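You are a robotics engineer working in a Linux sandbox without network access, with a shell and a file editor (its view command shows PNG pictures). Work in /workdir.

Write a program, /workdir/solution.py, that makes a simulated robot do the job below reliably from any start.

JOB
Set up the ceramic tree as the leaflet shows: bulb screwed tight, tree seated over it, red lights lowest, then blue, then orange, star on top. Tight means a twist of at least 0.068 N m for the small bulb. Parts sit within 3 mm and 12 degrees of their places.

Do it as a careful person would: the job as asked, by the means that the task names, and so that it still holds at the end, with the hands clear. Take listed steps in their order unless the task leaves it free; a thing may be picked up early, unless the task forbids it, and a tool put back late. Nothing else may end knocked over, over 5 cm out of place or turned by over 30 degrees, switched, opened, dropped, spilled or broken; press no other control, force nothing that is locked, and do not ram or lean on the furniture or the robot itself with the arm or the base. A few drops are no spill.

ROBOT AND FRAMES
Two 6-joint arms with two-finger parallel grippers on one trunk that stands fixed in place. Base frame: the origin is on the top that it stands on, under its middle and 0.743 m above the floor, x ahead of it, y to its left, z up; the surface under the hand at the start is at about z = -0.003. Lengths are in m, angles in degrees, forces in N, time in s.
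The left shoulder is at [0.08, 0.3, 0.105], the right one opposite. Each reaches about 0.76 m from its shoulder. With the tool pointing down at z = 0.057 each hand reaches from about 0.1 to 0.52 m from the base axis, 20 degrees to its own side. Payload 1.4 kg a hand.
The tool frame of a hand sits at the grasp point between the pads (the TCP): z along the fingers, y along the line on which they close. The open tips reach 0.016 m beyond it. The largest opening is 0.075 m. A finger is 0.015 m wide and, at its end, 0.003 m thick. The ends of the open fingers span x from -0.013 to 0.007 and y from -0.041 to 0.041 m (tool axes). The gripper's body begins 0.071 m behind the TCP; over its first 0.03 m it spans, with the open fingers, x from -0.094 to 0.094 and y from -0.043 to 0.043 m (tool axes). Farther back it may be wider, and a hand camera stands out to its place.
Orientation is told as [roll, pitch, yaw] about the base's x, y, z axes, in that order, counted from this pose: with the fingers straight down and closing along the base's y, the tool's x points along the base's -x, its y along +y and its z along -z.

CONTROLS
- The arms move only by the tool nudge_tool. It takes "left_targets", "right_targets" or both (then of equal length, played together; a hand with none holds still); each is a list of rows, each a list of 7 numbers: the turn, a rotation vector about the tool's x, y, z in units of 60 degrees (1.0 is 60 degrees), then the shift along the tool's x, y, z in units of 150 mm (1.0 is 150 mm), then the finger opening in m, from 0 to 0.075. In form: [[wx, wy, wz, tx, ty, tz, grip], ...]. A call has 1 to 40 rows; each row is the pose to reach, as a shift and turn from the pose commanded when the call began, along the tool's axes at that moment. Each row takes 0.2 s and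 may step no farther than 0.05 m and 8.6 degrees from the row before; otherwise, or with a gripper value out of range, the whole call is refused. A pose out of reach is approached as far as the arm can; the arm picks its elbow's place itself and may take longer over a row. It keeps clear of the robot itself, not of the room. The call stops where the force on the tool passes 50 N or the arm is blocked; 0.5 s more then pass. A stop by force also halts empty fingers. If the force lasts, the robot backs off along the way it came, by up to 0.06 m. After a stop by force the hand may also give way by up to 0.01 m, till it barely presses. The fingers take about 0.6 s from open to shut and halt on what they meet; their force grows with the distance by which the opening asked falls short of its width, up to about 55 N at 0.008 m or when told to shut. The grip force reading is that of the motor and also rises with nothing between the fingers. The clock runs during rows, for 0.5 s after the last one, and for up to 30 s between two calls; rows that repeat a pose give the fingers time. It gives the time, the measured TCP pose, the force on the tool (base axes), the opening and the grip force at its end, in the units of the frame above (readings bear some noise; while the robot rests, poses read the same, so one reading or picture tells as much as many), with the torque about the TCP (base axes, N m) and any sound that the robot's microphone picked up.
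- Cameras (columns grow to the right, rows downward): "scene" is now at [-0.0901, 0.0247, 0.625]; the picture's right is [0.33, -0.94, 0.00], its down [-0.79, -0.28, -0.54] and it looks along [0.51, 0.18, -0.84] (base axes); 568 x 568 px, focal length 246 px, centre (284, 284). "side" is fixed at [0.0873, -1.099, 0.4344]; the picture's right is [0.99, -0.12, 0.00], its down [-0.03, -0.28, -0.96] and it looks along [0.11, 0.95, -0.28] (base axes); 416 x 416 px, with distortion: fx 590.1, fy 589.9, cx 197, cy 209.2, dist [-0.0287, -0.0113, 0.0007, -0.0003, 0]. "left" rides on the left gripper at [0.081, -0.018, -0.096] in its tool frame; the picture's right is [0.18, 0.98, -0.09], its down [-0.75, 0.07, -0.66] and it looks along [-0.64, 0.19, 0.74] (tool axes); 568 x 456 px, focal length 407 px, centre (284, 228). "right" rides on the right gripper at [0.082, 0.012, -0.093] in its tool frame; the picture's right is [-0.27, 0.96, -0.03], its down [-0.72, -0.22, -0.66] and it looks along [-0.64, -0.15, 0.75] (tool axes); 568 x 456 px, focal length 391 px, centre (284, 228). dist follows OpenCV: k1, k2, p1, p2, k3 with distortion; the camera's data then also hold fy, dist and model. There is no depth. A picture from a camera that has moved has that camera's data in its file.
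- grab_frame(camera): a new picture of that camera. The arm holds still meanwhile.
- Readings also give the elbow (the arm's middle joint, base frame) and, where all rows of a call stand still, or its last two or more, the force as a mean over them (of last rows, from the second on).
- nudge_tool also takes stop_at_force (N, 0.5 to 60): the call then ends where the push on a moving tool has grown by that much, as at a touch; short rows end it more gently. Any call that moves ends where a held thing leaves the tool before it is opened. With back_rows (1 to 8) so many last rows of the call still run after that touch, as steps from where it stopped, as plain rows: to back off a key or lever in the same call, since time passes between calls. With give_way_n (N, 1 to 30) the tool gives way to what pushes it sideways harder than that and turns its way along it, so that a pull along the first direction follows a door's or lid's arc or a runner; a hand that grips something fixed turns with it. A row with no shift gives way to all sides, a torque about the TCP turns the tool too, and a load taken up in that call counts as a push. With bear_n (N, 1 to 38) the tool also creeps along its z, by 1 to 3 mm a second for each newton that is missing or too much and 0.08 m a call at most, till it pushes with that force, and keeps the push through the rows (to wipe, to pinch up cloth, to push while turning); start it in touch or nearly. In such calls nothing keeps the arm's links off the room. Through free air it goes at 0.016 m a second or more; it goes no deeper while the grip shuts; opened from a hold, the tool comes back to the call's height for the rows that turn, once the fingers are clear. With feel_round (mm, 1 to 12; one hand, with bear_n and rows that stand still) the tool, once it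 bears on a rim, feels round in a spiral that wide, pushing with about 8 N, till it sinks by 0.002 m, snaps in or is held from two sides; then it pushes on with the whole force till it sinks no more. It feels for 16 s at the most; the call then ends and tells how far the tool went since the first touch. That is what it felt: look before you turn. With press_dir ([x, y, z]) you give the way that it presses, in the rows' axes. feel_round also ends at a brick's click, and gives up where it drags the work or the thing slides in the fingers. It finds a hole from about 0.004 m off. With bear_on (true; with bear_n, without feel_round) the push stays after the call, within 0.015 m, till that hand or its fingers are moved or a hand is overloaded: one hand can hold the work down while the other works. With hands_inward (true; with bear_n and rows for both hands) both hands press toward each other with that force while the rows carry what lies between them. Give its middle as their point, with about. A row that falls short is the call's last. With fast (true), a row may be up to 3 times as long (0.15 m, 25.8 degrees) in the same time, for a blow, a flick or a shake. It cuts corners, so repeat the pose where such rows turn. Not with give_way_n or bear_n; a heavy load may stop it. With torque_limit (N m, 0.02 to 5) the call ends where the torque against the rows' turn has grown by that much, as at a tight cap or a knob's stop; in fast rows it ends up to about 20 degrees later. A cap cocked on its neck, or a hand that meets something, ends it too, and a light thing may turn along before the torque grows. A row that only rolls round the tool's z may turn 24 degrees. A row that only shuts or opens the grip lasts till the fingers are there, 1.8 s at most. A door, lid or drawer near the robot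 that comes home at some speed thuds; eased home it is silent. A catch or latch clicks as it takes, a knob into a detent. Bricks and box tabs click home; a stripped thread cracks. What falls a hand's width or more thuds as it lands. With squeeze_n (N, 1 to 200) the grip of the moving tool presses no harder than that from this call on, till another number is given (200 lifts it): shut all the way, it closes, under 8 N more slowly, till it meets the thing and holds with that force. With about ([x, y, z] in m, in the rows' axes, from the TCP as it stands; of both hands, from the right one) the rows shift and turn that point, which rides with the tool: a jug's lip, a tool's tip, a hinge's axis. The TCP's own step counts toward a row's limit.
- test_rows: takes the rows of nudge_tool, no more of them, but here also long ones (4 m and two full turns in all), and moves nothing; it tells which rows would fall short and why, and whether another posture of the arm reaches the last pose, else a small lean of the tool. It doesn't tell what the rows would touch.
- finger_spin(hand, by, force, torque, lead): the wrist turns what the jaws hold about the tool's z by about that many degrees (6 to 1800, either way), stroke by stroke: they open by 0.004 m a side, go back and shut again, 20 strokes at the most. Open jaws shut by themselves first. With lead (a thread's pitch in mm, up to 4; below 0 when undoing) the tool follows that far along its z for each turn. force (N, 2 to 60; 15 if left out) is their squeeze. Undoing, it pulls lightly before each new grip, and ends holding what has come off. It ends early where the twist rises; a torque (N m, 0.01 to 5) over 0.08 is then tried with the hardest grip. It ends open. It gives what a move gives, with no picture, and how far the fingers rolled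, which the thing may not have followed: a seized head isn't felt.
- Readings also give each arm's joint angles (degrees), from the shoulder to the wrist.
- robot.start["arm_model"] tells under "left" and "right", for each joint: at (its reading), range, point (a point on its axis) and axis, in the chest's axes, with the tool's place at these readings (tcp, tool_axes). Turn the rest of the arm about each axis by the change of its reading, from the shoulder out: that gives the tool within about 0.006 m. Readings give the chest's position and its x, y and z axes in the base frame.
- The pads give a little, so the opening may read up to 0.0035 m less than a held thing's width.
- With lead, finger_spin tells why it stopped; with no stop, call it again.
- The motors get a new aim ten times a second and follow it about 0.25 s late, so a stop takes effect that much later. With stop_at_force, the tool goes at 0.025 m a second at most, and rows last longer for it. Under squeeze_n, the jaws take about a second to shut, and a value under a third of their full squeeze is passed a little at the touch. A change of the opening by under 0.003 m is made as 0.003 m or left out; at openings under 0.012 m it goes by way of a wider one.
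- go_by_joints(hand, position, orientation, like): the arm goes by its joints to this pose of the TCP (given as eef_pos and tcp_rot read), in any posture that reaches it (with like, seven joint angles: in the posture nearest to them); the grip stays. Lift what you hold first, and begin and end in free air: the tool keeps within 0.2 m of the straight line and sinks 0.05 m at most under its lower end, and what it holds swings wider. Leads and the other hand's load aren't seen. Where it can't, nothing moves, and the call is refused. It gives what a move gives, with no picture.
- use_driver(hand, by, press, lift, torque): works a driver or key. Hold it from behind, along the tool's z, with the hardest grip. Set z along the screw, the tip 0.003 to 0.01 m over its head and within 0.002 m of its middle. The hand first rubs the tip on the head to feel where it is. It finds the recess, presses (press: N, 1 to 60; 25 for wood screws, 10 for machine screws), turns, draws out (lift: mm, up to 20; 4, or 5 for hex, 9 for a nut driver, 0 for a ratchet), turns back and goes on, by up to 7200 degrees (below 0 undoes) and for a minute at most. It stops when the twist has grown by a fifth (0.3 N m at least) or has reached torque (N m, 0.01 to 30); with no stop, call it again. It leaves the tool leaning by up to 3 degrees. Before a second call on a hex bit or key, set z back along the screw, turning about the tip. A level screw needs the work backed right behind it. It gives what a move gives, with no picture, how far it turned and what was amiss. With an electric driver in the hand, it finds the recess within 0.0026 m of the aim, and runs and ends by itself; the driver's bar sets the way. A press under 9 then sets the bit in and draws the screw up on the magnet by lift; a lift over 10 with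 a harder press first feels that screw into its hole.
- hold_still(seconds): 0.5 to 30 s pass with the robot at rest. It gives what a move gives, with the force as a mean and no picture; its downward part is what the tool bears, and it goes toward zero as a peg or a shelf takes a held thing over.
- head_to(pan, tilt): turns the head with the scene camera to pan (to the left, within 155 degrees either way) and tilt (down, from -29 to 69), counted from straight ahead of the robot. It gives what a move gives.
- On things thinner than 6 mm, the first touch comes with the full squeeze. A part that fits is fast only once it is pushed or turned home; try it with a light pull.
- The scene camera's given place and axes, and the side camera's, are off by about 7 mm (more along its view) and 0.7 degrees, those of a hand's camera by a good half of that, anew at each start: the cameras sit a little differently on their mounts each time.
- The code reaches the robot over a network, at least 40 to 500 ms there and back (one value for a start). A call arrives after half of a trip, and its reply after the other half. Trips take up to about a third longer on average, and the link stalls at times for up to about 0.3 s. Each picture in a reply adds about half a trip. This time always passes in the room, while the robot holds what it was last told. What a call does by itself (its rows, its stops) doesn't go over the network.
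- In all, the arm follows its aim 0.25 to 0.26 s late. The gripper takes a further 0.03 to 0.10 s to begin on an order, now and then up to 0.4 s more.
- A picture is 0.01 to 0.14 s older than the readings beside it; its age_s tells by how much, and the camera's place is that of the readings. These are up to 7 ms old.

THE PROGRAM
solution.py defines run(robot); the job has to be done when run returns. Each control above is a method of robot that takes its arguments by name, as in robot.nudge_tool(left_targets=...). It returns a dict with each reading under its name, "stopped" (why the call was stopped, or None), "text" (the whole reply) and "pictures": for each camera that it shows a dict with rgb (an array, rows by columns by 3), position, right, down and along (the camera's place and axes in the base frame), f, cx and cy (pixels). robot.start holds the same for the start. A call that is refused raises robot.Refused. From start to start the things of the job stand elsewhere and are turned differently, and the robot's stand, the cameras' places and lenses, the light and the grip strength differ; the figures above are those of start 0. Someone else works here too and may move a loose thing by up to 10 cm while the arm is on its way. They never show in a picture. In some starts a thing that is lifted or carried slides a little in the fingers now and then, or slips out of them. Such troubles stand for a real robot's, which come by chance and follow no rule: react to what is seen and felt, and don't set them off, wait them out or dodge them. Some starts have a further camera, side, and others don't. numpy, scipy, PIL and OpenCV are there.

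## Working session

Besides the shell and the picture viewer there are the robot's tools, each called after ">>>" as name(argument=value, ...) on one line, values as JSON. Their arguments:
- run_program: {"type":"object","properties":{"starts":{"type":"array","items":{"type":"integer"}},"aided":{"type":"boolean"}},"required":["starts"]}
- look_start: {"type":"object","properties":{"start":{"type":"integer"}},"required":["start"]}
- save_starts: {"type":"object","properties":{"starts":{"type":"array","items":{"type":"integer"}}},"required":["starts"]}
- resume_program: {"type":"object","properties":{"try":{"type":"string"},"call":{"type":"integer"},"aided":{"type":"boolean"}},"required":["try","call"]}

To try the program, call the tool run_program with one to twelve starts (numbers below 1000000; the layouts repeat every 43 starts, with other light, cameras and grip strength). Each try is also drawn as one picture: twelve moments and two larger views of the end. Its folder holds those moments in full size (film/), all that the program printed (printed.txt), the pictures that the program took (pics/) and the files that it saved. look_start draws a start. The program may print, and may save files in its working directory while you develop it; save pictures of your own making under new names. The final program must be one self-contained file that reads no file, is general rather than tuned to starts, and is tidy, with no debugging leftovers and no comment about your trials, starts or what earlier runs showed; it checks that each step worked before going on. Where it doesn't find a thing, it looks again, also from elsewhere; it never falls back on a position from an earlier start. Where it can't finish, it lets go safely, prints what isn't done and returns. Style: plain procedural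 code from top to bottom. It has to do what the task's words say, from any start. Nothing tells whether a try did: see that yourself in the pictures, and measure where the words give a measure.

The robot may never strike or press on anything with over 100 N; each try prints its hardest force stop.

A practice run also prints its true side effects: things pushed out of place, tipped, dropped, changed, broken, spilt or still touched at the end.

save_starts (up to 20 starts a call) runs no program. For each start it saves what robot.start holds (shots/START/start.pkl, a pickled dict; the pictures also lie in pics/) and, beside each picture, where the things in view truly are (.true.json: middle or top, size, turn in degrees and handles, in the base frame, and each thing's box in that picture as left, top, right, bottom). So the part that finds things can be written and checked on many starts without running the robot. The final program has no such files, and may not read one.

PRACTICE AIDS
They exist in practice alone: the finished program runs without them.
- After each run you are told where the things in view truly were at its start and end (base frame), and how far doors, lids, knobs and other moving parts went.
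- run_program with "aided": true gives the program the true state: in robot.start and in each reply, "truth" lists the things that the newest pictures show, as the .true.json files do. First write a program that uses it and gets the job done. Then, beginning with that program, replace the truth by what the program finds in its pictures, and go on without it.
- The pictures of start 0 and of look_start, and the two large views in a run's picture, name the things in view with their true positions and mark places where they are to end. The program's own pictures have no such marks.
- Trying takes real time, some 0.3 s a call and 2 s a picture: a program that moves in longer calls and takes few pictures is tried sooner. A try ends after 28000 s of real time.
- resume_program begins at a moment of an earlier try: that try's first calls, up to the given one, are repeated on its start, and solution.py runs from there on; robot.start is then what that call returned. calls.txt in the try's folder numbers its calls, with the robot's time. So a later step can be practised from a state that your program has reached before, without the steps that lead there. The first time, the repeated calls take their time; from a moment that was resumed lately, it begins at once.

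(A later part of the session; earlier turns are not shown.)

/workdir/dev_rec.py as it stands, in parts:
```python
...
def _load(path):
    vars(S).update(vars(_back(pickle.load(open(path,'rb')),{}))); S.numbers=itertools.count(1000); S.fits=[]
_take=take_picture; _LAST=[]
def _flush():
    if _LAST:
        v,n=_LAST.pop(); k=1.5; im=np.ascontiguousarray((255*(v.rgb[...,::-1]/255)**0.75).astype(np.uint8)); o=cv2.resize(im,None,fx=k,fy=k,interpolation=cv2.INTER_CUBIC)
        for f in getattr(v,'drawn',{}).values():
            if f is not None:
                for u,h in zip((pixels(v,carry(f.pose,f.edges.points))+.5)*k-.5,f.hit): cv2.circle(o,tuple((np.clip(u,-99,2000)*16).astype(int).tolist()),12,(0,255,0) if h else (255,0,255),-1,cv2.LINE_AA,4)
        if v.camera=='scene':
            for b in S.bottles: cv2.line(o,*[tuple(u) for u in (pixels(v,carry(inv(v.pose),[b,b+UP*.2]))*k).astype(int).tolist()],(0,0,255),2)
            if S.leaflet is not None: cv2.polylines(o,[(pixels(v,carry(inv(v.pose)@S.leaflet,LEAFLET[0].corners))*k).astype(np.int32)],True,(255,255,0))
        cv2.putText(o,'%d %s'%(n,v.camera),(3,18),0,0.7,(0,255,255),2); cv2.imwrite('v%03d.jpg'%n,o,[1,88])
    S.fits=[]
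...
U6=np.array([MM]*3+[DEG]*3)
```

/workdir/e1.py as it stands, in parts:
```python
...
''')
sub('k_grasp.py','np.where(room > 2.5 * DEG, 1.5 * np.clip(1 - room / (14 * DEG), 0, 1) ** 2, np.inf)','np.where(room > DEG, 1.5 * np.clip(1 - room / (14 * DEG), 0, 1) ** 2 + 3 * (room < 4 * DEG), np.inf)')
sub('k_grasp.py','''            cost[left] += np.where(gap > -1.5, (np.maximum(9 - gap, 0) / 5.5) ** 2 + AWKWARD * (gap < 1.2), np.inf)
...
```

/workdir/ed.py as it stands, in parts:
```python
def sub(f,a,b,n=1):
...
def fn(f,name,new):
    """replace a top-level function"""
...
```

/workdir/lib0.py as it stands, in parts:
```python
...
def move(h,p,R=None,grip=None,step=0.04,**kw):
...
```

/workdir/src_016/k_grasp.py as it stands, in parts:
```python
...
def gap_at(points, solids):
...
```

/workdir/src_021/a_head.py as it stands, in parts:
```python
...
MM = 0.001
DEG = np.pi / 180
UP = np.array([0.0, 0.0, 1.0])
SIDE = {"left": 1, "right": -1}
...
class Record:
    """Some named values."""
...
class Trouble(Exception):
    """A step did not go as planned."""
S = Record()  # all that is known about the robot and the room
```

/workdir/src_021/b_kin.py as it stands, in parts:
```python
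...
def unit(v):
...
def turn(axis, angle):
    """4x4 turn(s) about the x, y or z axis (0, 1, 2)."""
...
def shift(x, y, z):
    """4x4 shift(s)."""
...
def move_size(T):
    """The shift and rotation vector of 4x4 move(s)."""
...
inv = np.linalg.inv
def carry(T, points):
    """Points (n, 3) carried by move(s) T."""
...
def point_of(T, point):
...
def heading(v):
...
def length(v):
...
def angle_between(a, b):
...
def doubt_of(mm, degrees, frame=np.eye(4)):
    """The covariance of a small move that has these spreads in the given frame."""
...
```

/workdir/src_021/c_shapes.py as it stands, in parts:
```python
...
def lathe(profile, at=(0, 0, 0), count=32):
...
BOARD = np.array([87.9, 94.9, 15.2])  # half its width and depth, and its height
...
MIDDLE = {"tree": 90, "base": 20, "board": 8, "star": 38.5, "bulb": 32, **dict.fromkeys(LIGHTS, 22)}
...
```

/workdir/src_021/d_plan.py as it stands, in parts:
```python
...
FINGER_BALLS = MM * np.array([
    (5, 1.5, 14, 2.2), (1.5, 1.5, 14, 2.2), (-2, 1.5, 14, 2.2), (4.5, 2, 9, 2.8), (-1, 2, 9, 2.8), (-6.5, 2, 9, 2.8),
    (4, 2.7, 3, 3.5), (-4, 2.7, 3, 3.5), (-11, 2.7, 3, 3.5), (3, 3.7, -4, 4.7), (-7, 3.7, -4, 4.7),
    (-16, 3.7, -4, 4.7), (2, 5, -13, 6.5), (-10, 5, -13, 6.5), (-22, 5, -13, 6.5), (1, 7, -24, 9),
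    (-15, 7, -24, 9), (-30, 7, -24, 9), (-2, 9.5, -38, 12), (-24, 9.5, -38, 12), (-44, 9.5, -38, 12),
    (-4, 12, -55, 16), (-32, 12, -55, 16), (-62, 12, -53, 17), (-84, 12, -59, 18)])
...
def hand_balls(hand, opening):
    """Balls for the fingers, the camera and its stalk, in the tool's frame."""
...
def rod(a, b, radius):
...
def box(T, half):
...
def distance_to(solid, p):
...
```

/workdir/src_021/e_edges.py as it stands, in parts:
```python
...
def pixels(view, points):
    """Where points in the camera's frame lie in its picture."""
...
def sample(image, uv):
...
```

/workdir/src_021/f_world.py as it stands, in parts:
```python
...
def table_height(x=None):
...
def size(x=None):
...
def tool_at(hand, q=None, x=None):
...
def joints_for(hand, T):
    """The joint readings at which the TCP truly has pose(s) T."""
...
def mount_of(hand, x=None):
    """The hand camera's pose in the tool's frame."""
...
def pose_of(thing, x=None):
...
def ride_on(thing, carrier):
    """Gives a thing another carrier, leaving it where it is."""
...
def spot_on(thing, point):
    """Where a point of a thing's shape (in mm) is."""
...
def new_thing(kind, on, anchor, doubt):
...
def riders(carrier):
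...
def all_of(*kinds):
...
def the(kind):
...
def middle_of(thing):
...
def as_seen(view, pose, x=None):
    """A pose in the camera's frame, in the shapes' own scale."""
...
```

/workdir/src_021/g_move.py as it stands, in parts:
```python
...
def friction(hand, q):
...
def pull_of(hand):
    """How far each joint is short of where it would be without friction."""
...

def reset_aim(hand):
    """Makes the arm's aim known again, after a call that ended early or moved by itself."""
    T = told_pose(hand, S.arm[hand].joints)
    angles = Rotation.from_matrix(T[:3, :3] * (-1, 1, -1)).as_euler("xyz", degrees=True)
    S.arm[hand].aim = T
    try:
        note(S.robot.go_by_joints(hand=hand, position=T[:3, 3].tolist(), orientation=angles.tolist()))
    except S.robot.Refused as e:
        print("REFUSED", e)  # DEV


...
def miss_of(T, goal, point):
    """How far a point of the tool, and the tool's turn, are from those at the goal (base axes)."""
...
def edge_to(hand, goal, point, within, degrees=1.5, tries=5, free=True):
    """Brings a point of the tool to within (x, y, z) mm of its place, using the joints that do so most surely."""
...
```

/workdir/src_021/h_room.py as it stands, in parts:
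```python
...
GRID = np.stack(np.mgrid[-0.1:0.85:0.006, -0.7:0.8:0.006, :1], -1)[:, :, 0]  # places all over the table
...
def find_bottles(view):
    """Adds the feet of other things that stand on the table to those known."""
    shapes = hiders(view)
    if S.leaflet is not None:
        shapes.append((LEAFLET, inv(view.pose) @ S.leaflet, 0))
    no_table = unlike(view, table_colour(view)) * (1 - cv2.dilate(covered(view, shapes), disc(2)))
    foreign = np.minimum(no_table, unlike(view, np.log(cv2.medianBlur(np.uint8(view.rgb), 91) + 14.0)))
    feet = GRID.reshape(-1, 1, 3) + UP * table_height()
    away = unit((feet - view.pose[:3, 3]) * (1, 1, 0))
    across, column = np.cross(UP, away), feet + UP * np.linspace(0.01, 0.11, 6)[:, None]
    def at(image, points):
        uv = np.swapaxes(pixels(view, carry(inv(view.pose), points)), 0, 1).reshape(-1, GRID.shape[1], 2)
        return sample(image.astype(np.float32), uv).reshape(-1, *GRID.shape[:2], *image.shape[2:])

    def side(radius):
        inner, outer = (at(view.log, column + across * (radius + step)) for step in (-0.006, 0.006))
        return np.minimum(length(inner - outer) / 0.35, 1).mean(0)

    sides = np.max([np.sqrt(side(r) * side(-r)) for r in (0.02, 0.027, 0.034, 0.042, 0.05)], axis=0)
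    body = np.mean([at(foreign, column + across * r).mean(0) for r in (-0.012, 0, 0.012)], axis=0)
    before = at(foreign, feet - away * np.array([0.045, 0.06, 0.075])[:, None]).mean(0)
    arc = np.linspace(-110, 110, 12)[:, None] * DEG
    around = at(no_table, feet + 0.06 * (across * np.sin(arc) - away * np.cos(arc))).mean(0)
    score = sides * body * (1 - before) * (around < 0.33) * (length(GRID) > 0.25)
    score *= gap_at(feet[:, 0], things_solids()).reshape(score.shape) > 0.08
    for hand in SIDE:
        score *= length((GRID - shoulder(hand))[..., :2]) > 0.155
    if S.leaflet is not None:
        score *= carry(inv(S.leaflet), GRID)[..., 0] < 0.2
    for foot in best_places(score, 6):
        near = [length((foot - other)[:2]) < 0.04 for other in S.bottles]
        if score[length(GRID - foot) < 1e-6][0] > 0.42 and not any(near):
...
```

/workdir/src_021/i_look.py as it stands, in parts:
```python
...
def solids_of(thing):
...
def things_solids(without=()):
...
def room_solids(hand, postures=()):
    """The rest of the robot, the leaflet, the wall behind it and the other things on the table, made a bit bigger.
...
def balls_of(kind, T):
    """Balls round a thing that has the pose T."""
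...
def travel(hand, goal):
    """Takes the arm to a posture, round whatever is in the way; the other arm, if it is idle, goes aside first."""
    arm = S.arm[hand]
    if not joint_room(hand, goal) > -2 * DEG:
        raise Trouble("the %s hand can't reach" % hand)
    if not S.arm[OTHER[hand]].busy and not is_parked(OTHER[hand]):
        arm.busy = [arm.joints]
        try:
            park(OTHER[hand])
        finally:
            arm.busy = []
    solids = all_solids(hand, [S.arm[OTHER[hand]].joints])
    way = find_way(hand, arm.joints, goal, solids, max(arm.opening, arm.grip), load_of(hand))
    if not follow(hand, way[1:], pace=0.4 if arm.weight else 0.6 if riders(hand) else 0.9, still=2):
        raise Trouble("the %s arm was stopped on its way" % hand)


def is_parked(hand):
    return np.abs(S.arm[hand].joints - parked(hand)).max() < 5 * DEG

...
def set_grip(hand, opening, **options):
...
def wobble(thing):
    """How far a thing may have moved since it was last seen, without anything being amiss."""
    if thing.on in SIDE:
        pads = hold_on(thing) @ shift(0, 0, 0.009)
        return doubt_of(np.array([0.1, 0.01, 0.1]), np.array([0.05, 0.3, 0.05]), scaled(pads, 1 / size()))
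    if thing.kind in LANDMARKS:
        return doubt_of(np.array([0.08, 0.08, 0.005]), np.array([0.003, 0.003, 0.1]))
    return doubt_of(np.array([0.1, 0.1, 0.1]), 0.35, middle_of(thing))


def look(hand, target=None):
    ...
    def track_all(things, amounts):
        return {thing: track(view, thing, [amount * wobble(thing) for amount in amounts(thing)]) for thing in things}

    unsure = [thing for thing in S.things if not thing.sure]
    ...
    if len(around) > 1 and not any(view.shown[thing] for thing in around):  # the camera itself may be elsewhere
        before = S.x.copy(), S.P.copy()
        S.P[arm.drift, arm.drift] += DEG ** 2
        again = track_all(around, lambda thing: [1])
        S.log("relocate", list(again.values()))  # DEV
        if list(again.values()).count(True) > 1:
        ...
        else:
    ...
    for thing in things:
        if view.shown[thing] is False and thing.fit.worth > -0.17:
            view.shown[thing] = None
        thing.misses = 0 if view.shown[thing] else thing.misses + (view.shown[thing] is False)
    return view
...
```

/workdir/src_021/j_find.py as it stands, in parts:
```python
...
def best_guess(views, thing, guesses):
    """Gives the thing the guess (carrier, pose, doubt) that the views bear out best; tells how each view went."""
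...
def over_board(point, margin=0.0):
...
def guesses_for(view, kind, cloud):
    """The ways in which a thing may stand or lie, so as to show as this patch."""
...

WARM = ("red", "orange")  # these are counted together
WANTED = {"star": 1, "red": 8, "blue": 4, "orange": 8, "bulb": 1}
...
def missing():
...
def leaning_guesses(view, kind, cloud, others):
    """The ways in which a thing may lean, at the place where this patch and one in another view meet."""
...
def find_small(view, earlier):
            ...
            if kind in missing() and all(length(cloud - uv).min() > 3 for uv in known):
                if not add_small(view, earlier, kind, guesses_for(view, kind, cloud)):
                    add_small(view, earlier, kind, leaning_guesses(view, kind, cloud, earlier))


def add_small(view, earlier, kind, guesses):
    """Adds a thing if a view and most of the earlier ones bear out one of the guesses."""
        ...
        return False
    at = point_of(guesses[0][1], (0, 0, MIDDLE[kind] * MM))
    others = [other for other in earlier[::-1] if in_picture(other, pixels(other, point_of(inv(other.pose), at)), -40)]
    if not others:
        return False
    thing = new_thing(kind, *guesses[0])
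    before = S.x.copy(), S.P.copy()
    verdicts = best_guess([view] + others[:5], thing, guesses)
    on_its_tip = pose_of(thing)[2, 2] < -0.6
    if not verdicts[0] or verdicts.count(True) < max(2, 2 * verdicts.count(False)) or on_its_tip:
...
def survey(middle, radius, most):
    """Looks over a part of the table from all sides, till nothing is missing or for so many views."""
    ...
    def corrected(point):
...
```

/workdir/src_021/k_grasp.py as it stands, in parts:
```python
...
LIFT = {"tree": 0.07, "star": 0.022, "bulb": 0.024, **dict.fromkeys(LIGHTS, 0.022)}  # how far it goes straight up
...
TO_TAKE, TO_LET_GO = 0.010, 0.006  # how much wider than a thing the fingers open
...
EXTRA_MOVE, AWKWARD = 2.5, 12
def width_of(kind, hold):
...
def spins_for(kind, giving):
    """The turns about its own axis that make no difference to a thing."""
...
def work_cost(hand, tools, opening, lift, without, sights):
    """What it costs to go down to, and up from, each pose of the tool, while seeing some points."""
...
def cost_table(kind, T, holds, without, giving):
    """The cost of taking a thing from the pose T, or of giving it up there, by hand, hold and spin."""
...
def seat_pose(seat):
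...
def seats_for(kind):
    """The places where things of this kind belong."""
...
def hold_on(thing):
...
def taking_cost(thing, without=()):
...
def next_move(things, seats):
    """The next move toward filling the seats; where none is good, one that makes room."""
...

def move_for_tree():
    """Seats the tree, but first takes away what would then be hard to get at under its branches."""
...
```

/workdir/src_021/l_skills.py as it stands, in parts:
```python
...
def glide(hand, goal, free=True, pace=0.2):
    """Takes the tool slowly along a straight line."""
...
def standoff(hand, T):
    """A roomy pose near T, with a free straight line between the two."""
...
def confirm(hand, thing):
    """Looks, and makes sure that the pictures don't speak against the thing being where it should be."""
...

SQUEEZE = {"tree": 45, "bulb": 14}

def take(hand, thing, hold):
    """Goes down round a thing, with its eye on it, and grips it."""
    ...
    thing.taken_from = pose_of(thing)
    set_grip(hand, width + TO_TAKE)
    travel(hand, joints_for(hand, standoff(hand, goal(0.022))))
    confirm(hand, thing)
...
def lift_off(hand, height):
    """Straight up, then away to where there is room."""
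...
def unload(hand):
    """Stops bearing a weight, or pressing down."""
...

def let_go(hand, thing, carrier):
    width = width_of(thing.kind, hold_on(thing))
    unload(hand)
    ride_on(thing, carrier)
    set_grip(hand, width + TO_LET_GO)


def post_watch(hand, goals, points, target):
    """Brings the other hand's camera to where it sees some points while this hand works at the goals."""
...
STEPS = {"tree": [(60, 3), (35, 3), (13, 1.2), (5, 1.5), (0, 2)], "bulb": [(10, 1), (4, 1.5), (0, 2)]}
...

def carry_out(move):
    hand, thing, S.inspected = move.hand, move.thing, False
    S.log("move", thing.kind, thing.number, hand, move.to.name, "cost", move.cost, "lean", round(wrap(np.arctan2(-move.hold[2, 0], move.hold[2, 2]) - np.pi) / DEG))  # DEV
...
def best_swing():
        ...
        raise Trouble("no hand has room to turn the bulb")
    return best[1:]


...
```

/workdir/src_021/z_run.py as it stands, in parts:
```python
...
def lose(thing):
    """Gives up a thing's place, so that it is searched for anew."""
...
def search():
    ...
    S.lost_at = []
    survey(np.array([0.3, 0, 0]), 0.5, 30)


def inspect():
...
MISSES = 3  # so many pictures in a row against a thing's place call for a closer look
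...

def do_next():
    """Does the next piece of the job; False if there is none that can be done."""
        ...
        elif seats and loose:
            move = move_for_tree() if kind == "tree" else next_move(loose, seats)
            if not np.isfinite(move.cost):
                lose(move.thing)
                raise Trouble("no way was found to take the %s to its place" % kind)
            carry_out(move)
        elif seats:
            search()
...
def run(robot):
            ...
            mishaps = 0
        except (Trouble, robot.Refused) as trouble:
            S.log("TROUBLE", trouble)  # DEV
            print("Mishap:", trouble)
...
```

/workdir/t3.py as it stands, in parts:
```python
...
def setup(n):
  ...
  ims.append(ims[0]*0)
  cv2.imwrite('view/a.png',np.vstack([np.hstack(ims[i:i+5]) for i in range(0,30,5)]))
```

```bash
cd /workdir && grep -n "bottles\|lost_at" src/*.py dev_rec.py dry.py t3.py | cut -c1-190; sed -n '/^def begin/,/^def note_joints/p' src/f_world.py | head -40; sed -n '/^def new_thing/,/^def as_seen/p' src/f_world.py | head -110; cat dry.py
```

```text
src/f_world.py:222:    S.leaflet, S.bottles, S.lost_at, S.at_work = None, [], [], None
src/h_room.py:96:        S.bottles = [foot for foot in S.bottles if gap_at(foot, solids_of(thing)) > 0.025]
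src/h_room.py:128:def find_bottles(view):
src/h_room.py:159:        near = [length((foot - other)[:2]) < 0.04 for other in S.bottles]
src/h_room.py:161:            S.bottles.append(foot + UP * table_height())
src/i_look.py:31:    solids += [rod(foot, foot + UP * 0.22, 0.055) for foot in S.bottles]
src/j_find.py:221:    """Moves the leaflet and the bottles to where they are, now that the big things tell how the head camera sat."""
src/j_find.py:230:    S.bottles = [corrected(foot) for foot in S.bottles]
src/j_find.py:233:        S.log("leaflet moved", ((left + right) / 2 - S.leaflet[:3, 3]) / MM, "bottles", np.array(S.bottles) * 100)  # DEV
src/z_run.py:17:    find_bottles(S.overview)
src/z_run.py:18:    find_bottles(first_view)
src/z_run.py:19:    find_bottles(scan_table(-25))
src/z_run.py:53:        S.lost_at.append(pose_of(thing)[:3, 3])
src/z_run.py:74:    for place in S.lost_at[::-1]:
src/z_run.py:76:    survey(pose_of(the("board"))[:3, 3], 0.17, 3 if S.lost_at else 10)
src/z_run.py:77:    S.lost_at = []
src/z_run.py:130:    if S.lost_at or not S.surveyed:
dev_rec.py:54:            for b in S.bottles: cv2.line(o,*[tuple(u) for u in (pixels(v,carry(inv(v.pose),[b,b+UP*.2]))*k).astype(int).tolist()],(0,0,255),2)
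dry.py:36:    find_bottles(v); S.log=_log
t3.py:22:    st,v=setup(n); S.dbg=[]; find_bottles(v); B=S.bottles; im=gam(st['pictures']['scene'])
def begin_arm(hand, start):
    T = told_tool_pose(start, hand)
    S.arm[hand] = arm = Record(
        aim=T, joints=plain_joints(shift(*shoulder(hand)), T), last_way=np.zeros(6),
        usual_lag=np.ones((2, 6)), lag=np.ones((2, 6)), weight=0.0, busy=[],
        grip=0.075, opening=start[hand + "_gripper_width"], view=make_view(start["pictures"][hand]),
        bracket=inv(T) @ told_camera_pose(start["pictures"][hand]),
        offset=new_unknowns(np.array([1, 1, 1.5, 2, 1.5, 1.5]) * DEG),
        drift=new_unknowns(DRIFT), gain=new_unknowns(np.full(6, 0.004)),
        sag=new_unknowns(np.array([0, 0.06, 0.12, 0.3, 0.4, 0]) * DEG, np.array([0, 0.03, 0.06, 0.38, 0.35, 0]) * DEG),
        hang=new_unknowns(np.full(6, 0.15 * DEG), 0.12 * DEG),
        play=new_unknowns(np.full(6, 0.08 * DEG), -np.array([0.1, 0.04, 0.02, 0.03, 0.04, 0.13]) * DEG),
        foot=new_unknowns([12 * MM, 8 * MM, 6 * MM, 0.4 * DEG, 0.8 * DEG, 0.7 * DEG], [0, 0, 0, 0, -0.8 * DEG, 0]),
        mount=new_unknowns([3 * MM, 3 * MM, 6 * MM, 0.3 * DEG, 0.3 * DEG, 0.3 * DEG]))
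    for swing in (0, -50 * DEG * SIDE[hand]):
        q = np.array([swing, 25 * DEG, 90 * DEG, 65 * DEG, 0, 0])
        told = plain_links(shift(*shoulder(hand)), q)[-1]
        assume_zero((tool_at(hand, q, with_changes()) - told)[:, :3, 3], 6 * MM)


def begin(robot):
    S.robot, S.random = robot, np.random.default_rng(0)
    S.numbers = itertools.count()  # DEV
    S.x, S.P, S.arm, S.things, S.spare_slots = np.zeros(0), np.zeros((0, 0)), {}, [], []
    S.leaflet, S.bottles, S.lost_at, S.at_work = None, [], [], None
    S.surveyed = S.tight = S.inspected = False
    new_unknowns([5 * MM, 0.045], [-5 * MM, 1])  # the table's height and the set's size
    bulb, star, light = new_unknowns([0.015] * 3, 1)
    S.own_size = {"bulb": bulb, "star": star, **dict.fromkeys(LIGHTS, light)}
    S.head_fault = new_unknowns([5 * MM, 5 * MM, 10 * MM, 0.5 * DEG, 0.5 * DEG, 0.5 * DEG])
    S.head = told_camera_pose(robot.start["pictures"]["scene"])
    for hand in SIDE:
        begin_arm(hand, robot.start)
    for kind in LANDMARKS:
        new_thing(kind, None, AWAY, 0.0)


def note_joints(hand, reply):
def new_thing(kind, on, anchor, doubt):
    thing = Record(kind=kind, slot=free_slot(), tries=0, failed=[], misses=0, sure=True, checked=True)
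    thing.number = next(S.numbers)  # DEV
    set_pose(thing, on, anchor, doubt)
    S.things.append(thing)
    return thing


def forget(thing):
    """The base, board and tree are only put far away, with all that is on them, till they are found again."""
    if thing.kind in LANDMARKS:
        set_pose(thing, None, AWAY @ turn(2, heading(pose_of(thing)[:, 0])), 0.0)
    else:
        S.things.remove(thing)
        S.spare_slots.append(thing.slot)


def is_away(thing):
    return length(pose_of(thing)[:3, 3]) > 2


def riders(carrier):
    return [thing for thing in S.things if thing.on == carrier]


def all_of(*kinds):
    return [thing for thing in S.things if thing.kind in kinds]


def the(kind):
    if not all_of(kind):
        raise Trouble("the %s was not found" % kind)
    return all_of(kind)[0]


def told_tool_pose(reply, hand):
    T = shift(*reply[hand + "_eef_pos"])
    T[:3, :3] = Rotation.from_euler("xyz", reply[hand + "_tcp_rot"], degrees=True).as_matrix() * (-1, 1, -1)
    return T


def told_camera_pose(picture):
    T = shift(*picture["position"])
    T[:3, :3] = Rotation.from_matrix(np.array([picture[axis] for axis in ("right", "down", "along")]).T).as_matrix()
    return T


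def begin_arm(hand, start):
    T = told_tool_pose(start, hand)
    S.arm[hand] = arm = Record(
        aim=T, joints=plain_joints(shift(*shoulder(hand)), T), last_way=np.zeros(6),
        usual_lag=np.ones((2, 6)), lag=np.ones((2, 6)), weight=0.0, busy=[],
        grip=0.075, opening=start[hand + "_gripper_width"], view=make_view(start["pictures"][hand]),
        bracket=inv(T) @ told_camera_pose(start["pictures"][hand]),
        offset=new_unknowns(np.array([1, 1, 1.5, 2, 1.5, 1.5]) * DEG),
        drift=new_unknowns(DRIFT), gain=new_unknowns(np.full(6, 0.004)),
        sag=new_unknowns(np.array([0, 0.06, 0.12, 0.3, 0.4, 0]) * DEG, np.array([0, 0.03, 0.06, 0.38, 0.35, 0]) * DEG),
        hang=new_unknowns(np.full(6, 0.15 * DEG), 0.12 * DEG),
        play=new_unknowns(np.full(6, 0.08 * DEG), -np.array([0.1, 0.04, 0.02, 0.03, 0.04, 0.13]) * DEG),
        foot=new_unknowns([12 * MM, 8 * MM, 6 * MM, 0.4 * DEG, 0.8 * DEG, 0.7 * DEG], [0, 0, 0, 0, -0.8 * DEG, 0]),
        mount=new_unknowns([3 * MM, 3 * MM, 6 * MM, 0.3 * DEG, 0.3 * DEG, 0.3 * DEG]))
    for swing in (0, -50 * DEG * SIDE[hand]):
        q = np.array([swing, 25 * DEG, 90 * DEG, 65 * DEG, 0, 0])
        told = plain_links(shift(*shoulder(hand)), q)[-1]
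        assume_zero((tool_at(hand, q, with_changes()) - told)[:, :3, 3], 6 * MM)


def begin(robot):
    S.robot, S.random = robot, np.random.default_rng(0)
    S.numbers = itertools.count()  # DEV
    S.x, S.P, S.arm, S.things, S.spare_slots = np.zeros(0), np.zeros((0, 0)), {}, [], []
    S.leaflet, S.bottles, S.lost_at, S.at_work = None, [], [], None
    S.surveyed = S.tight = S.inspected = False
    new_unknowns([5 * MM, 0.045], [-5 * MM, 1])  # the table's height and the set's size
    bulb, star, light = new_unknowns([0.015] * 3, 1)
    S.own_size = {"bulb": bulb, "star": star, **dict.fromkeys(LIGHTS, light)}
    S.head_fault = new_unknowns([5 * MM, 5 * MM, 10 * MM, 0.5 * DEG, 0.5 * DEG, 0.5 * DEG])
    S.head = told_camera_pose(robot.start["pictures"]["scene"])
    for hand in SIDE:
        begin_arm(hand, robot.start)
    for kind in LANDMARKS:
        new_thing(kind, None, AWAY, 0.0)


def note_joints(hand, reply):
    arm = S.arm[hand]
    q = (np.delete(reply[hand + "_joint angles"], 2) - (0, 0, 0, 0, 90, 0)) * DEG
    q[[0, 4, 5]] *= -SIDE[hand]
    poses = plain_links(shift(*shoulder(hand)), q + 1e-6 * np.eye(7, 6, -1))[-1]
    noise = np.repeat([0.1 * MM, 0.05 * DEG], 3)
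    J, miss = pose_slopes(poses) / noise[:, None], move_size(inv(poses[0]) @ told_tool_pose(reply, hand)) / noise
    q += np.linalg.solve(J.T @ J + np.eye(6) / (0.035 * DEG) ** 2, J.T @ miss)
    moved = q - arm.joints
    kept = np.exp(-np.abs(moved).max() / (25 * DEG) - 0.1 * np.tanh(np.abs(moved) / (0.5 * DEG)) - 0.01)
    S.x[arm.drift] *= kept
    S.P[arm.drift] *= kept[:, None]
    S.P[:, arm.drift] *= kept
    S.P[arm.drift, arm.drift] += (1 - kept ** 2) * DRIFT ** 2
    arm.last_way = np.clip(arm.last_way + np.where(np.abs(moved) > 0.06 * DEG, moved, 0) / (0.2 * DEG), -1, 1)
    arm.joints, arm.width = q, reply[hand + "_gripper_width"]
    arm.opening = max([arm.width] + [width_of(thing.kind, inv(thing.anchor)) for thing in riders(hand)])


# ---------------------------------------------------------------- looking

def middle_of(thing):
    return shift(0, 0, MIDDLE[thing.kind] * MM)


def take_picture(camera):
# dry run of the planning logic with a perfect kinematic robot: python dry.py starts...
import pickle,json,os,sys,glob,time,types,traceback
from scipy.optimize import least_squares
for _f in sorted(glob.glob('/workdir/src/*.py')): exec(compile(open(_f).read(),_f,'exec'))
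U6=np.array([MM]*3+[DEG]*3); np.set_printoptions(precision=2,suppress=True,linewidth=220)
V=os.environ.get('V'); LOG=[]
def _log(*a):
    s=' '.join(str(np.round(x,1).tolist()) if isinstance(x,np.ndarray) else '%.3g'%x if isinstance(x,float) else str(x) for x in a); LOG.append(s)
    if V and not s.startswith((' ','take','put ','stroke')): print(s)
def truth(n):
    tr={}
    for f in sorted(glob.glob(f'shots/{n}/pics/*.true.json'),key=lambda f:-len(json.load(open(f))['things'])):
        for t in json.load(open(f))['things']: tr.setdefault(tuple(t['centre']),t)
    return list(tr.values())
def world(n):
    st=pickle.load(open(f'shots/{n}/start.pkl','rb')); S.fits=[]; S.log=lambda *a:0; S.snap=lambda n:0
    _begin(types.SimpleNamespace(start=st,grab_frame=lambda camera:st,Refused=KeyError)); S.reply=st; v=take_picture('scene')
    S.leaflet,A,_=pickle.load(open(f'/tmp/lm{n}.pkl','rb')); tr=truth(n); g=lambda name:[t for t in tr if t['name']==name]
    if n==21: S.leaflet=shift(.42,.36,0)@turn(2,.2)
    S.x[1]=s=g('ceramic tree')[0]['size'][2]/.187; S.x[0]=z0=g('ceramic tree')[0]['centre'][2]-.0935*s
    for k,name in (('base','tree base'),('tree','ceramic tree')):
        t=g(name)[0]; set_pose(the(k),None,shift(*t['centre'][:2],0)@turn(2,yaw(t)),0.0)
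    P=np.array([t['centre'] for t in g('peg light') if t['centre'][2]-z0>.0212*s]); H=np.array(HOLES)*MM*s; star=np.array(g('star')[0]['centre'])
    def res(x):
        T=shift(x[0],x[1],0)@turn(2,x[2]); return np.r_[length((carry(T,H)[None]-P[:,None])[...,:2]).min(1),length((point_of(T,np.array(STAR_HOLE)*MM*s)-star)[:2])]/MM
    x=min((least_squares(res,[*A[2][:2,3],heading(A[2][:,0])+k*np.pi/2],loss='cauchy') for k in range(4)),key=lambda r:r.cost).x
    set_pose(the('board'),None,shift(x[0],x[1],0)@turn(2,x[2]),0.0)
    for i,t in enumerate(g('peg light')+g('star')+g('small bulb')):
        kind={'star':'star','small bulb':'bulb'}.get(t['name']) or LIGHTS[i//4]; c=np.array(t['centre'])-UP*z0
        T=shift(*c)@turn(2,yaw(t))@turn(0,np.pi/2*(c[2]<.0155))@shift(0,0,-{'star':30.8,'bulb':26.6}.get(kind,19.4)*MM*s)
        if kind=='bulb' and c[2]<.0155:
            C=[shift(*c)@turn(2,a*DEG)@shift(*-c)@T for a in sorted(range(-180,180,5),key=abs)]
            T=max(C,key=lambda T:min(.001,(gap_at(balls_of('bulb',T)[:,:3]+UP*z0,things_solids())-balls_of('bulb',T)[:,3]).min()))
        th=new_thing(kind,None,T,0.0)
        if over_board(c): ride_on(th,the('board'))
    find_bottles(v); S.log=_log
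    for h in SIDE: S.arm[h].joints=parked(h); S.arm[h].width=.075
def yaw(t): return [v for k,v in t.items() if 'turn' in k or 'yaw' in k][0]*DEG
N={}
def follow(hand,way,*a,**k): S.arm[hand].joints=way[-1]; S.arm[hand].aim=told_pose(hand,way[-1]); return True
send=follow
def set_grip(hand,opening,**k):
    a=S.arm[hand]; a.grip=opening; t=S.at_work and S.at_work[1]
    a.opening=a.width=opening or width_of(t.kind,inv(pose_of(t))@tool_at(hand))
def look(hand,target=None): N['pics']+=1; return Record(shown={t:True for t in S.things},camera=hand)
def twist_on(hand,c):
    b=the('bulb')
    if S.arm[hand].grip==0: b.anchor=shift(0,0,HOME*MM); return .2
    return 0.
def settle(t): t.sure=True
def search(): pass
def correct_room(v): pass
S.overview=0
def lose(t): t.misses=0; _log('lose',t.kind)
def learn_arm(h): pass
def get_ready(): pass
_begin=begin
_fw=find_way
def find_way(*a):
    t=time.process_time()
    try: return _fw(*a)
    except Trouble:
        d=lambda r:{k:v for k,v in vars(r).items() if k!='view'}
        pickle.dump((a,S.x,{h:d(S.arm[h]) for h in SIDE}),open('/tmp/way%d.pkl'%(time.time()*100),'wb')); raise
if __name__=='__main__':
  for n in map(int,sys.argv[1:]):
    t0=time.process_time(); del LOG[:]; N['pics']=0; begin=lambda r:world(n); OUT=[]; _p=print
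    if not V: print=lambda *a:OUT.append(' '.join(map(str,a)))
    try: run(types.SimpleNamespace(Refused=KeyError))
    except Exception: OUT.append(traceback.format_exc())
    print=_p; mv=[l.split() for l in LOG if l.startswith('move')]
    print(n,'cpu %d'%(time.process_time()-t0),'things',len(S.things),'moves',' '.join(m[1][:2]+m[3][0].upper()+('-' if m[4]=='None' else '')+'%.0f'%float(m[-3]) for m in mv),'| nowatch',sum('no watch' in l for l in LOG),'|',' ; '.join(OUT),flush=True)
```

```bash
cd /workdir && python - <<'EOF'
from ed import *
# aims
sub('g_move.py','''            reset_aim(hand)
            return False''','''            for each in SIDE:  # a stop sets back the aims of both arms
                reset_aim(each)
            return False''')
sub('i_look.py','''        raise Trouble("the %s arm was stopped on its way" % hand)
''','''        raise Trouble("the %s arm was stopped on its way" % hand)
    if not arm.weight and (np.abs(pull_of(hand)) > 3.5 * friction(hand, arm.joints)).any():
        S.log("pull", pull_of(hand) / DEG)  # DEV
        reset_aim(hand)
''')
# look
sub('i_look.py','''        if view.shown[thing] is False and thing.fit.worth > -0.17:
            view.shown[thing] = None
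''','''        unclear = thing.fit is None or thing.fit.worth > -0.17 or any(view.shown[each] for each in riders(thing))
        if view.shown[thing] is False and unclear:
            view.shown[thing] = None
''')
sub('i_look.py','any(view.shown[each] for each','any(view.shown.get(each) for each')
sub('i_look.py','''    return doubt_of(np.array([0.1, 0.1, 0.1]), 0.35, middle_of(thing))''',
 '''    return doubt_of(0.1, np.array([0.35, 0.35, 1 if thing.kind == "star" else 0.35]), middle_of(thing))''')
# bottles
sub('h_room.py','''[foot for foot in S.bottles if gap_at(foot, solids_of(thing)) > 0.025]''','''[bottle for bottle in S.bottles if gap_at(bottle.foot, solids_of(thing)) > 0.025]''')
sub('h_room.py','''    """Adds the feet of other things that stand on the table to those known."""''','''    """Adds the other things that stand on the table to those known."""''')
sub('h_room.py','''    sides = np.max([np.sqrt(side(r) * side(-r)) for r in (0.02, 0.027, 0.034, 0.042, 0.05)], axis=0)
''','''    radii = (0.02, 0.027, 0.034, 0.042, 0.05)
    sides = np.array([np.sqrt(side(r) * side(-r)) for r in radii])
''')
sub('h_room.py','score = sides * body','score = sides.max(0) * body')
sub('h_room.py','''        near = [length((foot - other)[:2]) < 0.04 for other in S.bottles]
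        if score[length(GRID - foot) < 1e-6][0] > 0.42 and not any(near):
            S.bottles.append(foot + UP * table_height())
''','''        k = length(GRID - foot).argmin()
        line = feet[k] + away[k] * np.arange(-0.05, 0.01, 0.002)[:, None]
        front = line[(sample(np.float32(foreign), pixels(view, carry(inv(view.pose), line))) > 0.5).argmax()]
        radius = radii[sides.argmax(0).flat[k]]
        foot = front + away[k, 0] * radius
        if score.flat[k] > 0.42 and all(length(foot - other.foot) > 0.015 for other in S.bottles):
            S.bottles.append(Record(foot=foot, radius=radius))
''')
sub('i_look.py','''    solids += [rod(foot, foot + UP * 0.22, 0.055) for foot in S.bottles]
''','''    solids += [rod(bottle.foot, bottle.foot + UP * 0.23, bottle.radius + 0.018) for bottle in S.bottles]
    solids += [solid for kind, solid in S.ghosts if kind in missing()]
''')
sub('j_find.py','''    S.bottles = [corrected(foot) for foot in S.bottles]
''','''    for bottle in S.bottles:
        bottle.foot = corrected(bottle.foot)
''')
sub('j_find.py','np.array(S.bottles) * 100','np.array([[*b.foot[:2], b.radius] for b in S.bottles]) * 100')
sub('f_world.py','S.leaflet, S.bottles, S.lost_at, S.at_work = None, [], [], None','S.leaflet, S.bottles, S.lost_at, S.ghosts, S.at_work = None, [], [], [], None')
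# ghosts
sub('z_run.py','''        S.lost_at.append(pose_of(thing)[:3, 3])
''','''        middle = spot_on(thing, (0, 0, MIDDLE[thing.kind]))
        S.lost_at.append(middle)
        if thing.on in all_of("tree", "base"):  # it may still be there, so the arms go on keeping clear of it
            S.ghosts.append((thing.kind, rod(middle, middle, MIDDLE[thing.kind] * MM)))
''')
sub('z_run.py','''    survey(np.array([0.3, 0, 0]), 0.5, 30)
''','''    survey(np.array([0.3, 0, 0]), 0.5, 30)
    S.ghosts = [ghost for ghost in S.ghosts if ghost[0] in missing()]
''')
sub('z_run.py','except (Trouble, robot.Refused) as trouble:','except Exception as trouble:')
sub('z_run.py','S.log("TROUBLE", trouble)','S.log("TROUBLE", trouble if isinstance(trouble, Trouble) else traceback.format_exc())')
# seat guesses
sub('j_find.py','''WARM = ("red", "orange")''','''def seated_guesses(view, kind, cloud):
    """The ways in which a thing may sit in a seat, so as to show as this patch."""
    middle, doubt = (0, 0, MIDDLE[kind] * MM), doubt_of(0.7, np.array([3, 3, 10 if kind == "star" else 1]))
    return [(seat.on, seat.anchor @ turn(2, yaw * DEG), doubt) for seat in seats_for(kind)
            if length(cloud - pixels(view, point_of(as_seen(view, seat_pose(seat)), middle))).min() < 6
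            for yaw in range(0, 180, 15 if kind == "star" else 180)]


WARM = ("red", "orange")''')
sub('j_find.py','''                if not add_small(view, earlier, kind, guesses_for(view, kind, cloud)):
                    add_small(view, earlier, kind, leaning_guesses(view, kind, cloud, earlier))
''','''                for guesser in (seated_guesses, guesses_for, functools.partial(leaning_guesses, others=earlier)):
                    if add_small(view, earlier, kind, guesser(view, kind, cloud)):
                        break
''')
sub('j_find.py','''    at = point_of(guesses[0][1], (0, 0, MIDDLE[kind] * MM))
''','''    thing = new_thing(kind, *guesses[0])
    at = spot_on(thing, (0, 0, MIDDLE[kind]))
''')
sub('j_find.py','''    if not others:
        return False
    thing = new_thing(kind, *guesses[0])
    before = S.x.copy(), S.P.copy()
    verdicts = best_guess([view] + others[:5], thing, guesses)
''','''    before = S.x.copy(), S.P.copy()
    verdicts = best_guess([view] + others[:5], thing, guesses) if others else [None]
''')
# skills
sub('l_skills.py','''SQUEEZE = {''','''def roomy(hand, thing, T, least):
    """The widest opening that leaves the fingers as much room outside as inside, at and above the pose T."""
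    spare, gaps = np.arange(least, 0.024, 0.003), []
    openings = np.minimum(width_of(thing.kind, inv(pose_of(thing)) @ T) + spare, 0.075)
    solids = things_solids([thing]) + room_solids(hand) + [box(shift(0, 0, table_height() - 1), (2, 2, 1))]
    for opening in openings:
        balls = hand_balls(hand, opening)
        at = carry(shift(0, 0, np.array([0, 0.011, 0.022])) @ T, balls[:, :3]).reshape(-1, 3)
        gaps.append([(distance_to(solid, at) - np.tile(balls[:, 3], 3)).min() for solid in solids])
    return openings[(gaps >= np.minimum(np.array(gaps[0]) - 0.0007, spare[:, None] / 2)).all(1).cumprod().sum() - 1]


SQUEEZE = {''')
sub('l_skills.py','''    set_grip(hand, width + TO_TAKE)
    travel(''','''    set_grip(hand, roomy(hand, thing, planned, TO_TAKE))
    travel(''')
fn('l_skills.py','let_go','''
def let_go(hand, thing, carrier):
    unload(hand)
    ride_on(thing, carrier)
    set_grip(hand, roomy(hand, thing, tool_at(hand), TO_LET_GO))
''')
fn('l_skills.py','bring','''
SIDESTEPS = [(0, 0), (0, 0), (2.5, 0), (-2.5, 0), (5, 0), (-5, 0), (0, 2.5), (0, -2.5)]  # mm toward the camera, and across


def bring(hand, thing, place, steps):
    """Brings a held thing over its place and down by steps (height, allowed miss sideways), looking at each.

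    Where it lands on the rim, it tries again a little to the side."""
    kind = thing.kind
    costs = cost_table(kind, seat_pose(place), hold_on(thing)[None], [thing], True)[list(SIDE).index(hand), 0]
    if not np.isfinite(costs.min()):
        raise Trouble("the %s can't be put there as it is held" % kind)
    spin = spins_for(kind, True)[costs.argmin()]
    lead = (0, 0, 0) if seat_pose(place)[2, 2] > 0.5 else (0, 0, MIDDLE[kind] * MM * size())

    def goal(lift, aside=0):
        return shift(*UP * lift + aside) @ seat_pose(place) @ spin @ hold_on(thing)

    def check():
        confirm(hand, thing)
        if place.on and place.on.misses > 1:
            raise Trouble("the %s is not seen where it was" % place.on.kind)

    def goes_in(aside):
        for k, (lift, within) in enumerate(steps):
            allowed = np.array([within, within, max(1.5, lift / 15)])
            for attempt in range(3):
                edge_to(hand, goal(lift * MM, aside), point_of(inv(hold_on(thing)), lead), allowed, 2.5, 3, free=k == 0)
                check()
                miss = miss_of(tool_at(hand), goal(lift * MM, aside), point_of(inv(hold_on(thing)), lead))[:3] / MM
                S.log("  bring", kind, lift, miss, "slip", move_size(inv(thing.anchor) @ inv(hold_on(thing))) / U6, np.array(S.reply[hand + "_force"]), S.arm[hand].weight or "")  # DEV
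                guided = k >= len(steps) - 2 and length(miss) < 6  # by now the place itself holds it sideways
                if length((miss / allowed)[2 * guided:]) < 1.4:
                    break
                if attempt and miss[2] < -1.5 * allowed[2] or attempt == 2 and length(miss / allowed) > 2.2:
                    return guided and kind not in STEPS and lift - miss[2] < 5.5  # a stem that is half in slides home
        return True

    travel(hand, joints_for(hand, standoff(hand, goal(LIFT[kind]))))
    to_camera = (goal(0) @ mount_of(hand) - seat_pose(place))[:3, 3]
    unsure = kind == "tree" or angle_between(to_camera, UP) > 48 * DEG or thing.tries
    for tried, (x, y) in enumerate(SIDESTEPS if place.on and kind != "tree" else SIDESTEPS[:2]):
        if place.on and tried == (not unsure):
            points = lathe([(61, -20), (70, 25)], count=8) if kind == "tree" else lathe([(4, 13), (4, 23)], count=4)
            post_watch(hand, [goal(LIFT[kind]), goal(0), goal(0.015)], carry(seat_pose(place), points * MM * size()), thing)
        check()
        glide(hand, goal(LIFT[kind]))
        check()
        if goes_in(point_of(turn(2, heading(to_camera)), (x * MM, y * MM, 0))):
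            return spin
        S.log("RIM", tried)  # DEV
        glide(hand, shift(0, 0, (goal(LIFT[kind]) - tool_at(hand))[2, 3]) @ tool_at(hand), False, 0.12)
    raise Trouble("the %s does not go into its place" % kind)
''')
sub('l_skills.py','''def carry_out(move):
''','''def push(thing):
    """Pushes a thing with the shut fingers to where it is easier to take."""
    hand, T, way = best_push(thing)
    S.at_work, planned = (hand, thing), spot_on(thing, (0, 0, MIDDLE[thing.kind]))
    S.log("push", thing.kind, thing.number, hand, way / MM)  # DEV

    def goal(lift):
        return shift(*np.clip(spot_on(thing, (0, 0, MIDDLE[thing.kind])) - planned, -0.008, 0.008) + UP * lift) @ T

    set_grip(hand, 0.003)
    travel(hand, joints_for(hand, standoff(hand, goal(0.022))))
    confirm(hand, thing)
    glide(hand, goal(0.022))
    for lift in (0.008, 0):
        confirm(hand, thing)
        edge_to(hand, goal(lift), FINGERTIP, np.array([1.5, 1.5, 1]), 2.5, 3)
    start = goal(0)
    thing.misses = MISSES
    for end in (way, way - 0.005 * unit(way)):
        glide(hand, shift(*end) @ start, False, 0.06)
    lift_off(hand, 0.03)
    S.at_work = None
    lose(thing)


def carry_out(move):
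''')
sub('k_grasp.py','''def move_for_tree():''','''FINGERTIP = np.array([0.0015, 0, 0.014])


def best_push(thing):
    """The hand, the tool's first pose and the shift by which to push a thing out of a tight place."""
    middle, balls = spot_on(thing, (0, 0, MIDDLE[thing.kind])), balls_of(thing.kind, pose_of(thing))
    ground = table_height() + BOARD[2] * MM * size() * over_board(middle)
    walls = things_solids([thing] + [the("board")] * int(over_board(middle))) + room_solids("left") + room_solids("right")
    tools = (turn(2, np.arange(0, 360, 20) * DEG)[:, None, None] @ turn(0, np.array([-25, 0, 25]) * DEG)[:, None]
             @ turn(1, np.arange(130, 231, 20) * DEG)).reshape(-1, 4, 4) @ shift(*-FINGERTIP)
    tools = shift(0, 0, ground + 0.002 - (carry(tools, FINGER_BALLS[:, :3])[..., 2] - FINGER_BALLS[:, 3]).min(1)) @ tools
    anchor, pose, best = thing.anchor, pose_of(thing), (np.inf,)
    for way in turn(2, heading(pose[:, 2]) + np.arange(0, 360, 30) * DEG)[:, :3, 0]:
        back = ((middle - balls[:, :3]) @ way + balls[:, 3]).max() + 0.011
        first = shift(*(middle - back * way)[:2], 0) @ tools
        gaps = [(gap_at(balls[:, :3] + k * 0.01 * way, walls) - balls[:, 3]).min() for k in range(6)]
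        for far in (far for far in (2, 5) if min(gaps[:far + 1]) > min(gaps[0], 0) - 0.002):
            thing.anchor = anchor @ shift(*far * 0.01 * way @ pose[:3, :3])
            after, thing.anchor = min(taking_cost(thing), 40) + S.random.uniform(0, 2), anchor
            for hand in SIDE:
                cost = after + sum(work_cost(hand, shift(*way * step) @ first, 0.003, 0.022, [thing], [middle])
                                   for step in (0, far * 0.01 + 0.008)) / 2
                if cost.min() < best[0]:
                    best = cost.min(), hand, first[cost.argmin()], way * (far * 0.01 + 0.008)
    S.log("best push", best[0])  # DEV
    if middle[2] > ground + 0.03 or not np.isfinite(best[0]):
        lose(thing)
        raise Trouble("no way was found to take the %s" % thing.kind)
    return best[1:]


def move_for_tree():''')
sub('k_grasp.py','[thing], [middle])','[thing], middle[None])')
sub('z_run.py','''            if not np.isfinite(move.cost):
                lose(move.thing)
                raise Trouble("no way was found to take the %s to its place" % kind)
            carry_out(move)
''','''            if kind != "tree" and is_lying(move.thing) and move.cost > 2 * AWKWARD - 5 * min(move.thing.tries, 2):
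                push(move.thing)
            elif np.isfinite(move.cost):
                carry_out(move)
            else:
                lose(move.thing)
                raise Trouble("no way was found to take the %s to its place" % kind)
''')
sub('k_grasp.py','''    if middle[2] > ground + 0.03 or not np.isfinite(best[0]):
        lose(thing)
        raise Trouble("no way was found to take the %s" % thing.kind)
    return best[1:]
''','''    return best
''')
sub('k_grasp.py','''"""The hand, the tool's first pose and the shift by which''','''"""The cost, the hand, the tool's first pose and the shift by which''')
sub('z_run.py','''            if kind != "tree" and is_lying(move.thing) and move.cost > 2 * AWKWARD - 5 * min(move.thing.tries, 2):
                push(move.thing)
            elif np.isfinite(move.cost):
                carry_out(move)
            else:
                lose(move.thing)
                raise Trouble("no way was found to take the %s to its place" % kind)
''','''            get_on_with(move)
''')
sub('z_run.py','''def do_next():''','''def get_on_with(move):
    """Carries out a move, unless its thing lies in so tight a place that it is better pushed out first."""
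    thing, cost = move.thing, move.cost + 5 * min(move.thing.tries, 2)
    if cost > 1.5 * AWKWARD and spot_on(thing, (0, 0, MIDDLE[thing.kind]))[2] < table_height() + 0.03:
        push_cost, *how = best_push(thing)
        if push_cost < cost - EXTRA_MOVE:
            return push(thing, *how)
    if not np.isfinite(cost):
        lose(thing)
        raise Trouble("no way was found to take the %s to its place" % thing.kind)
    carry_out(move)


def do_next():''')
sub('z_run.py','''            move = move_for_tree() if kind == "tree" else next_move(loose, seats)
            get_on_with(move)
''','''            get_on_with(move_for_tree() if kind == "tree" else next_move(loose, seats))
''')
sub('l_skills.py','''def push(thing):''','''def push(thing, hand, T, way):''')
sub('l_skills.py','''    hand, T, way = best_push(thing)
''','')
s=open('dev_rec.py').read()
s=s.replace("for b in S.bottles: cv2.line(o,*[tuple(u) for u in (pixels(v,carry(inv(v.pose),[b,b+UP*.2]))*k).astype(int).tolist()],(0,0,255),2)",
 "for b in S.bottles: cv2.polylines(o,[(pixels(v,carry(inv(v.pose),lathe([(b.radius+.018,z)],b.foot)))*k).astype(np.int32) for z in (0,.23)],True,(0,0,255),1)")
s=s.replace("S.numbers=itertools.count(1000); S.fits=[]","S.numbers=itertools.count(1000); S.fits=[]; vars(S).setdefault('ghosts',[]); S.bottles=[b if isinstance(b,Record) else Record(foot=b,radius=.037) for b in S.bottles]")
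s=s.replace("        cv2.putText(o,'%d %s'","""        if S.at_work and S.at_work[1] in S.things: t=S.at_work[1]; open('at.txt','a').write('%d %d %d\\n'%(n,*np.clip(pixels(v,point_of(inv(v.pose),spot_on(t,(0,0,MIDDLE[t.kind]*.6)))),0,568)))
        cv2.putText(o,'%d %s'""")
open('dev_rec.py','w').write(s)
EOF
cat > t14.py <<'EOF'
from t3 import *
ims=[]
def show(n,v,B):
    for b in B:
        im=np.ascontiguousarray((255*(v.rgb[...,::-1]/255)**0.75).astype(np.uint8)); im=cv2.resize(im,None,fx=2,fy=2)
        cv2.polylines(im,[(pixels(v,carry(inv(v.pose),lathe([(b.radius+.018,z)],b.foot)))*2).astype(np.int32) for z in (0,.23)],True,(0,0,255),1)
        c=pixels(v,point_of(inv(v.pose),b.foot+UP*.05))*2; im=cv2.getRectSubPix(im,(190,190),tuple(np.clip(c,0,1130).tolist())); cv2.putText(im,'%s %d,%d'%(n,*b.foot[:2]*100),(2,12),0,.45,(0,255,255)); ims.append(im)
for n in range(30):
    if n==22: continue
    st,v=setup(n); find_bottles(v); show(n,v,S.bottles)
while len(ims)%7: ims.append(ims[0]*0)
cv2.imwrite('view/a.png',np.vstack([np.hstack(ims[i:i+7]) for i in range(0,len(ims),7)]))
EOF
export OMP_NUM_THREADS=1 OPENBLAS_NUM_THREADS=1; python t14.py
```

```text
(no output)
```

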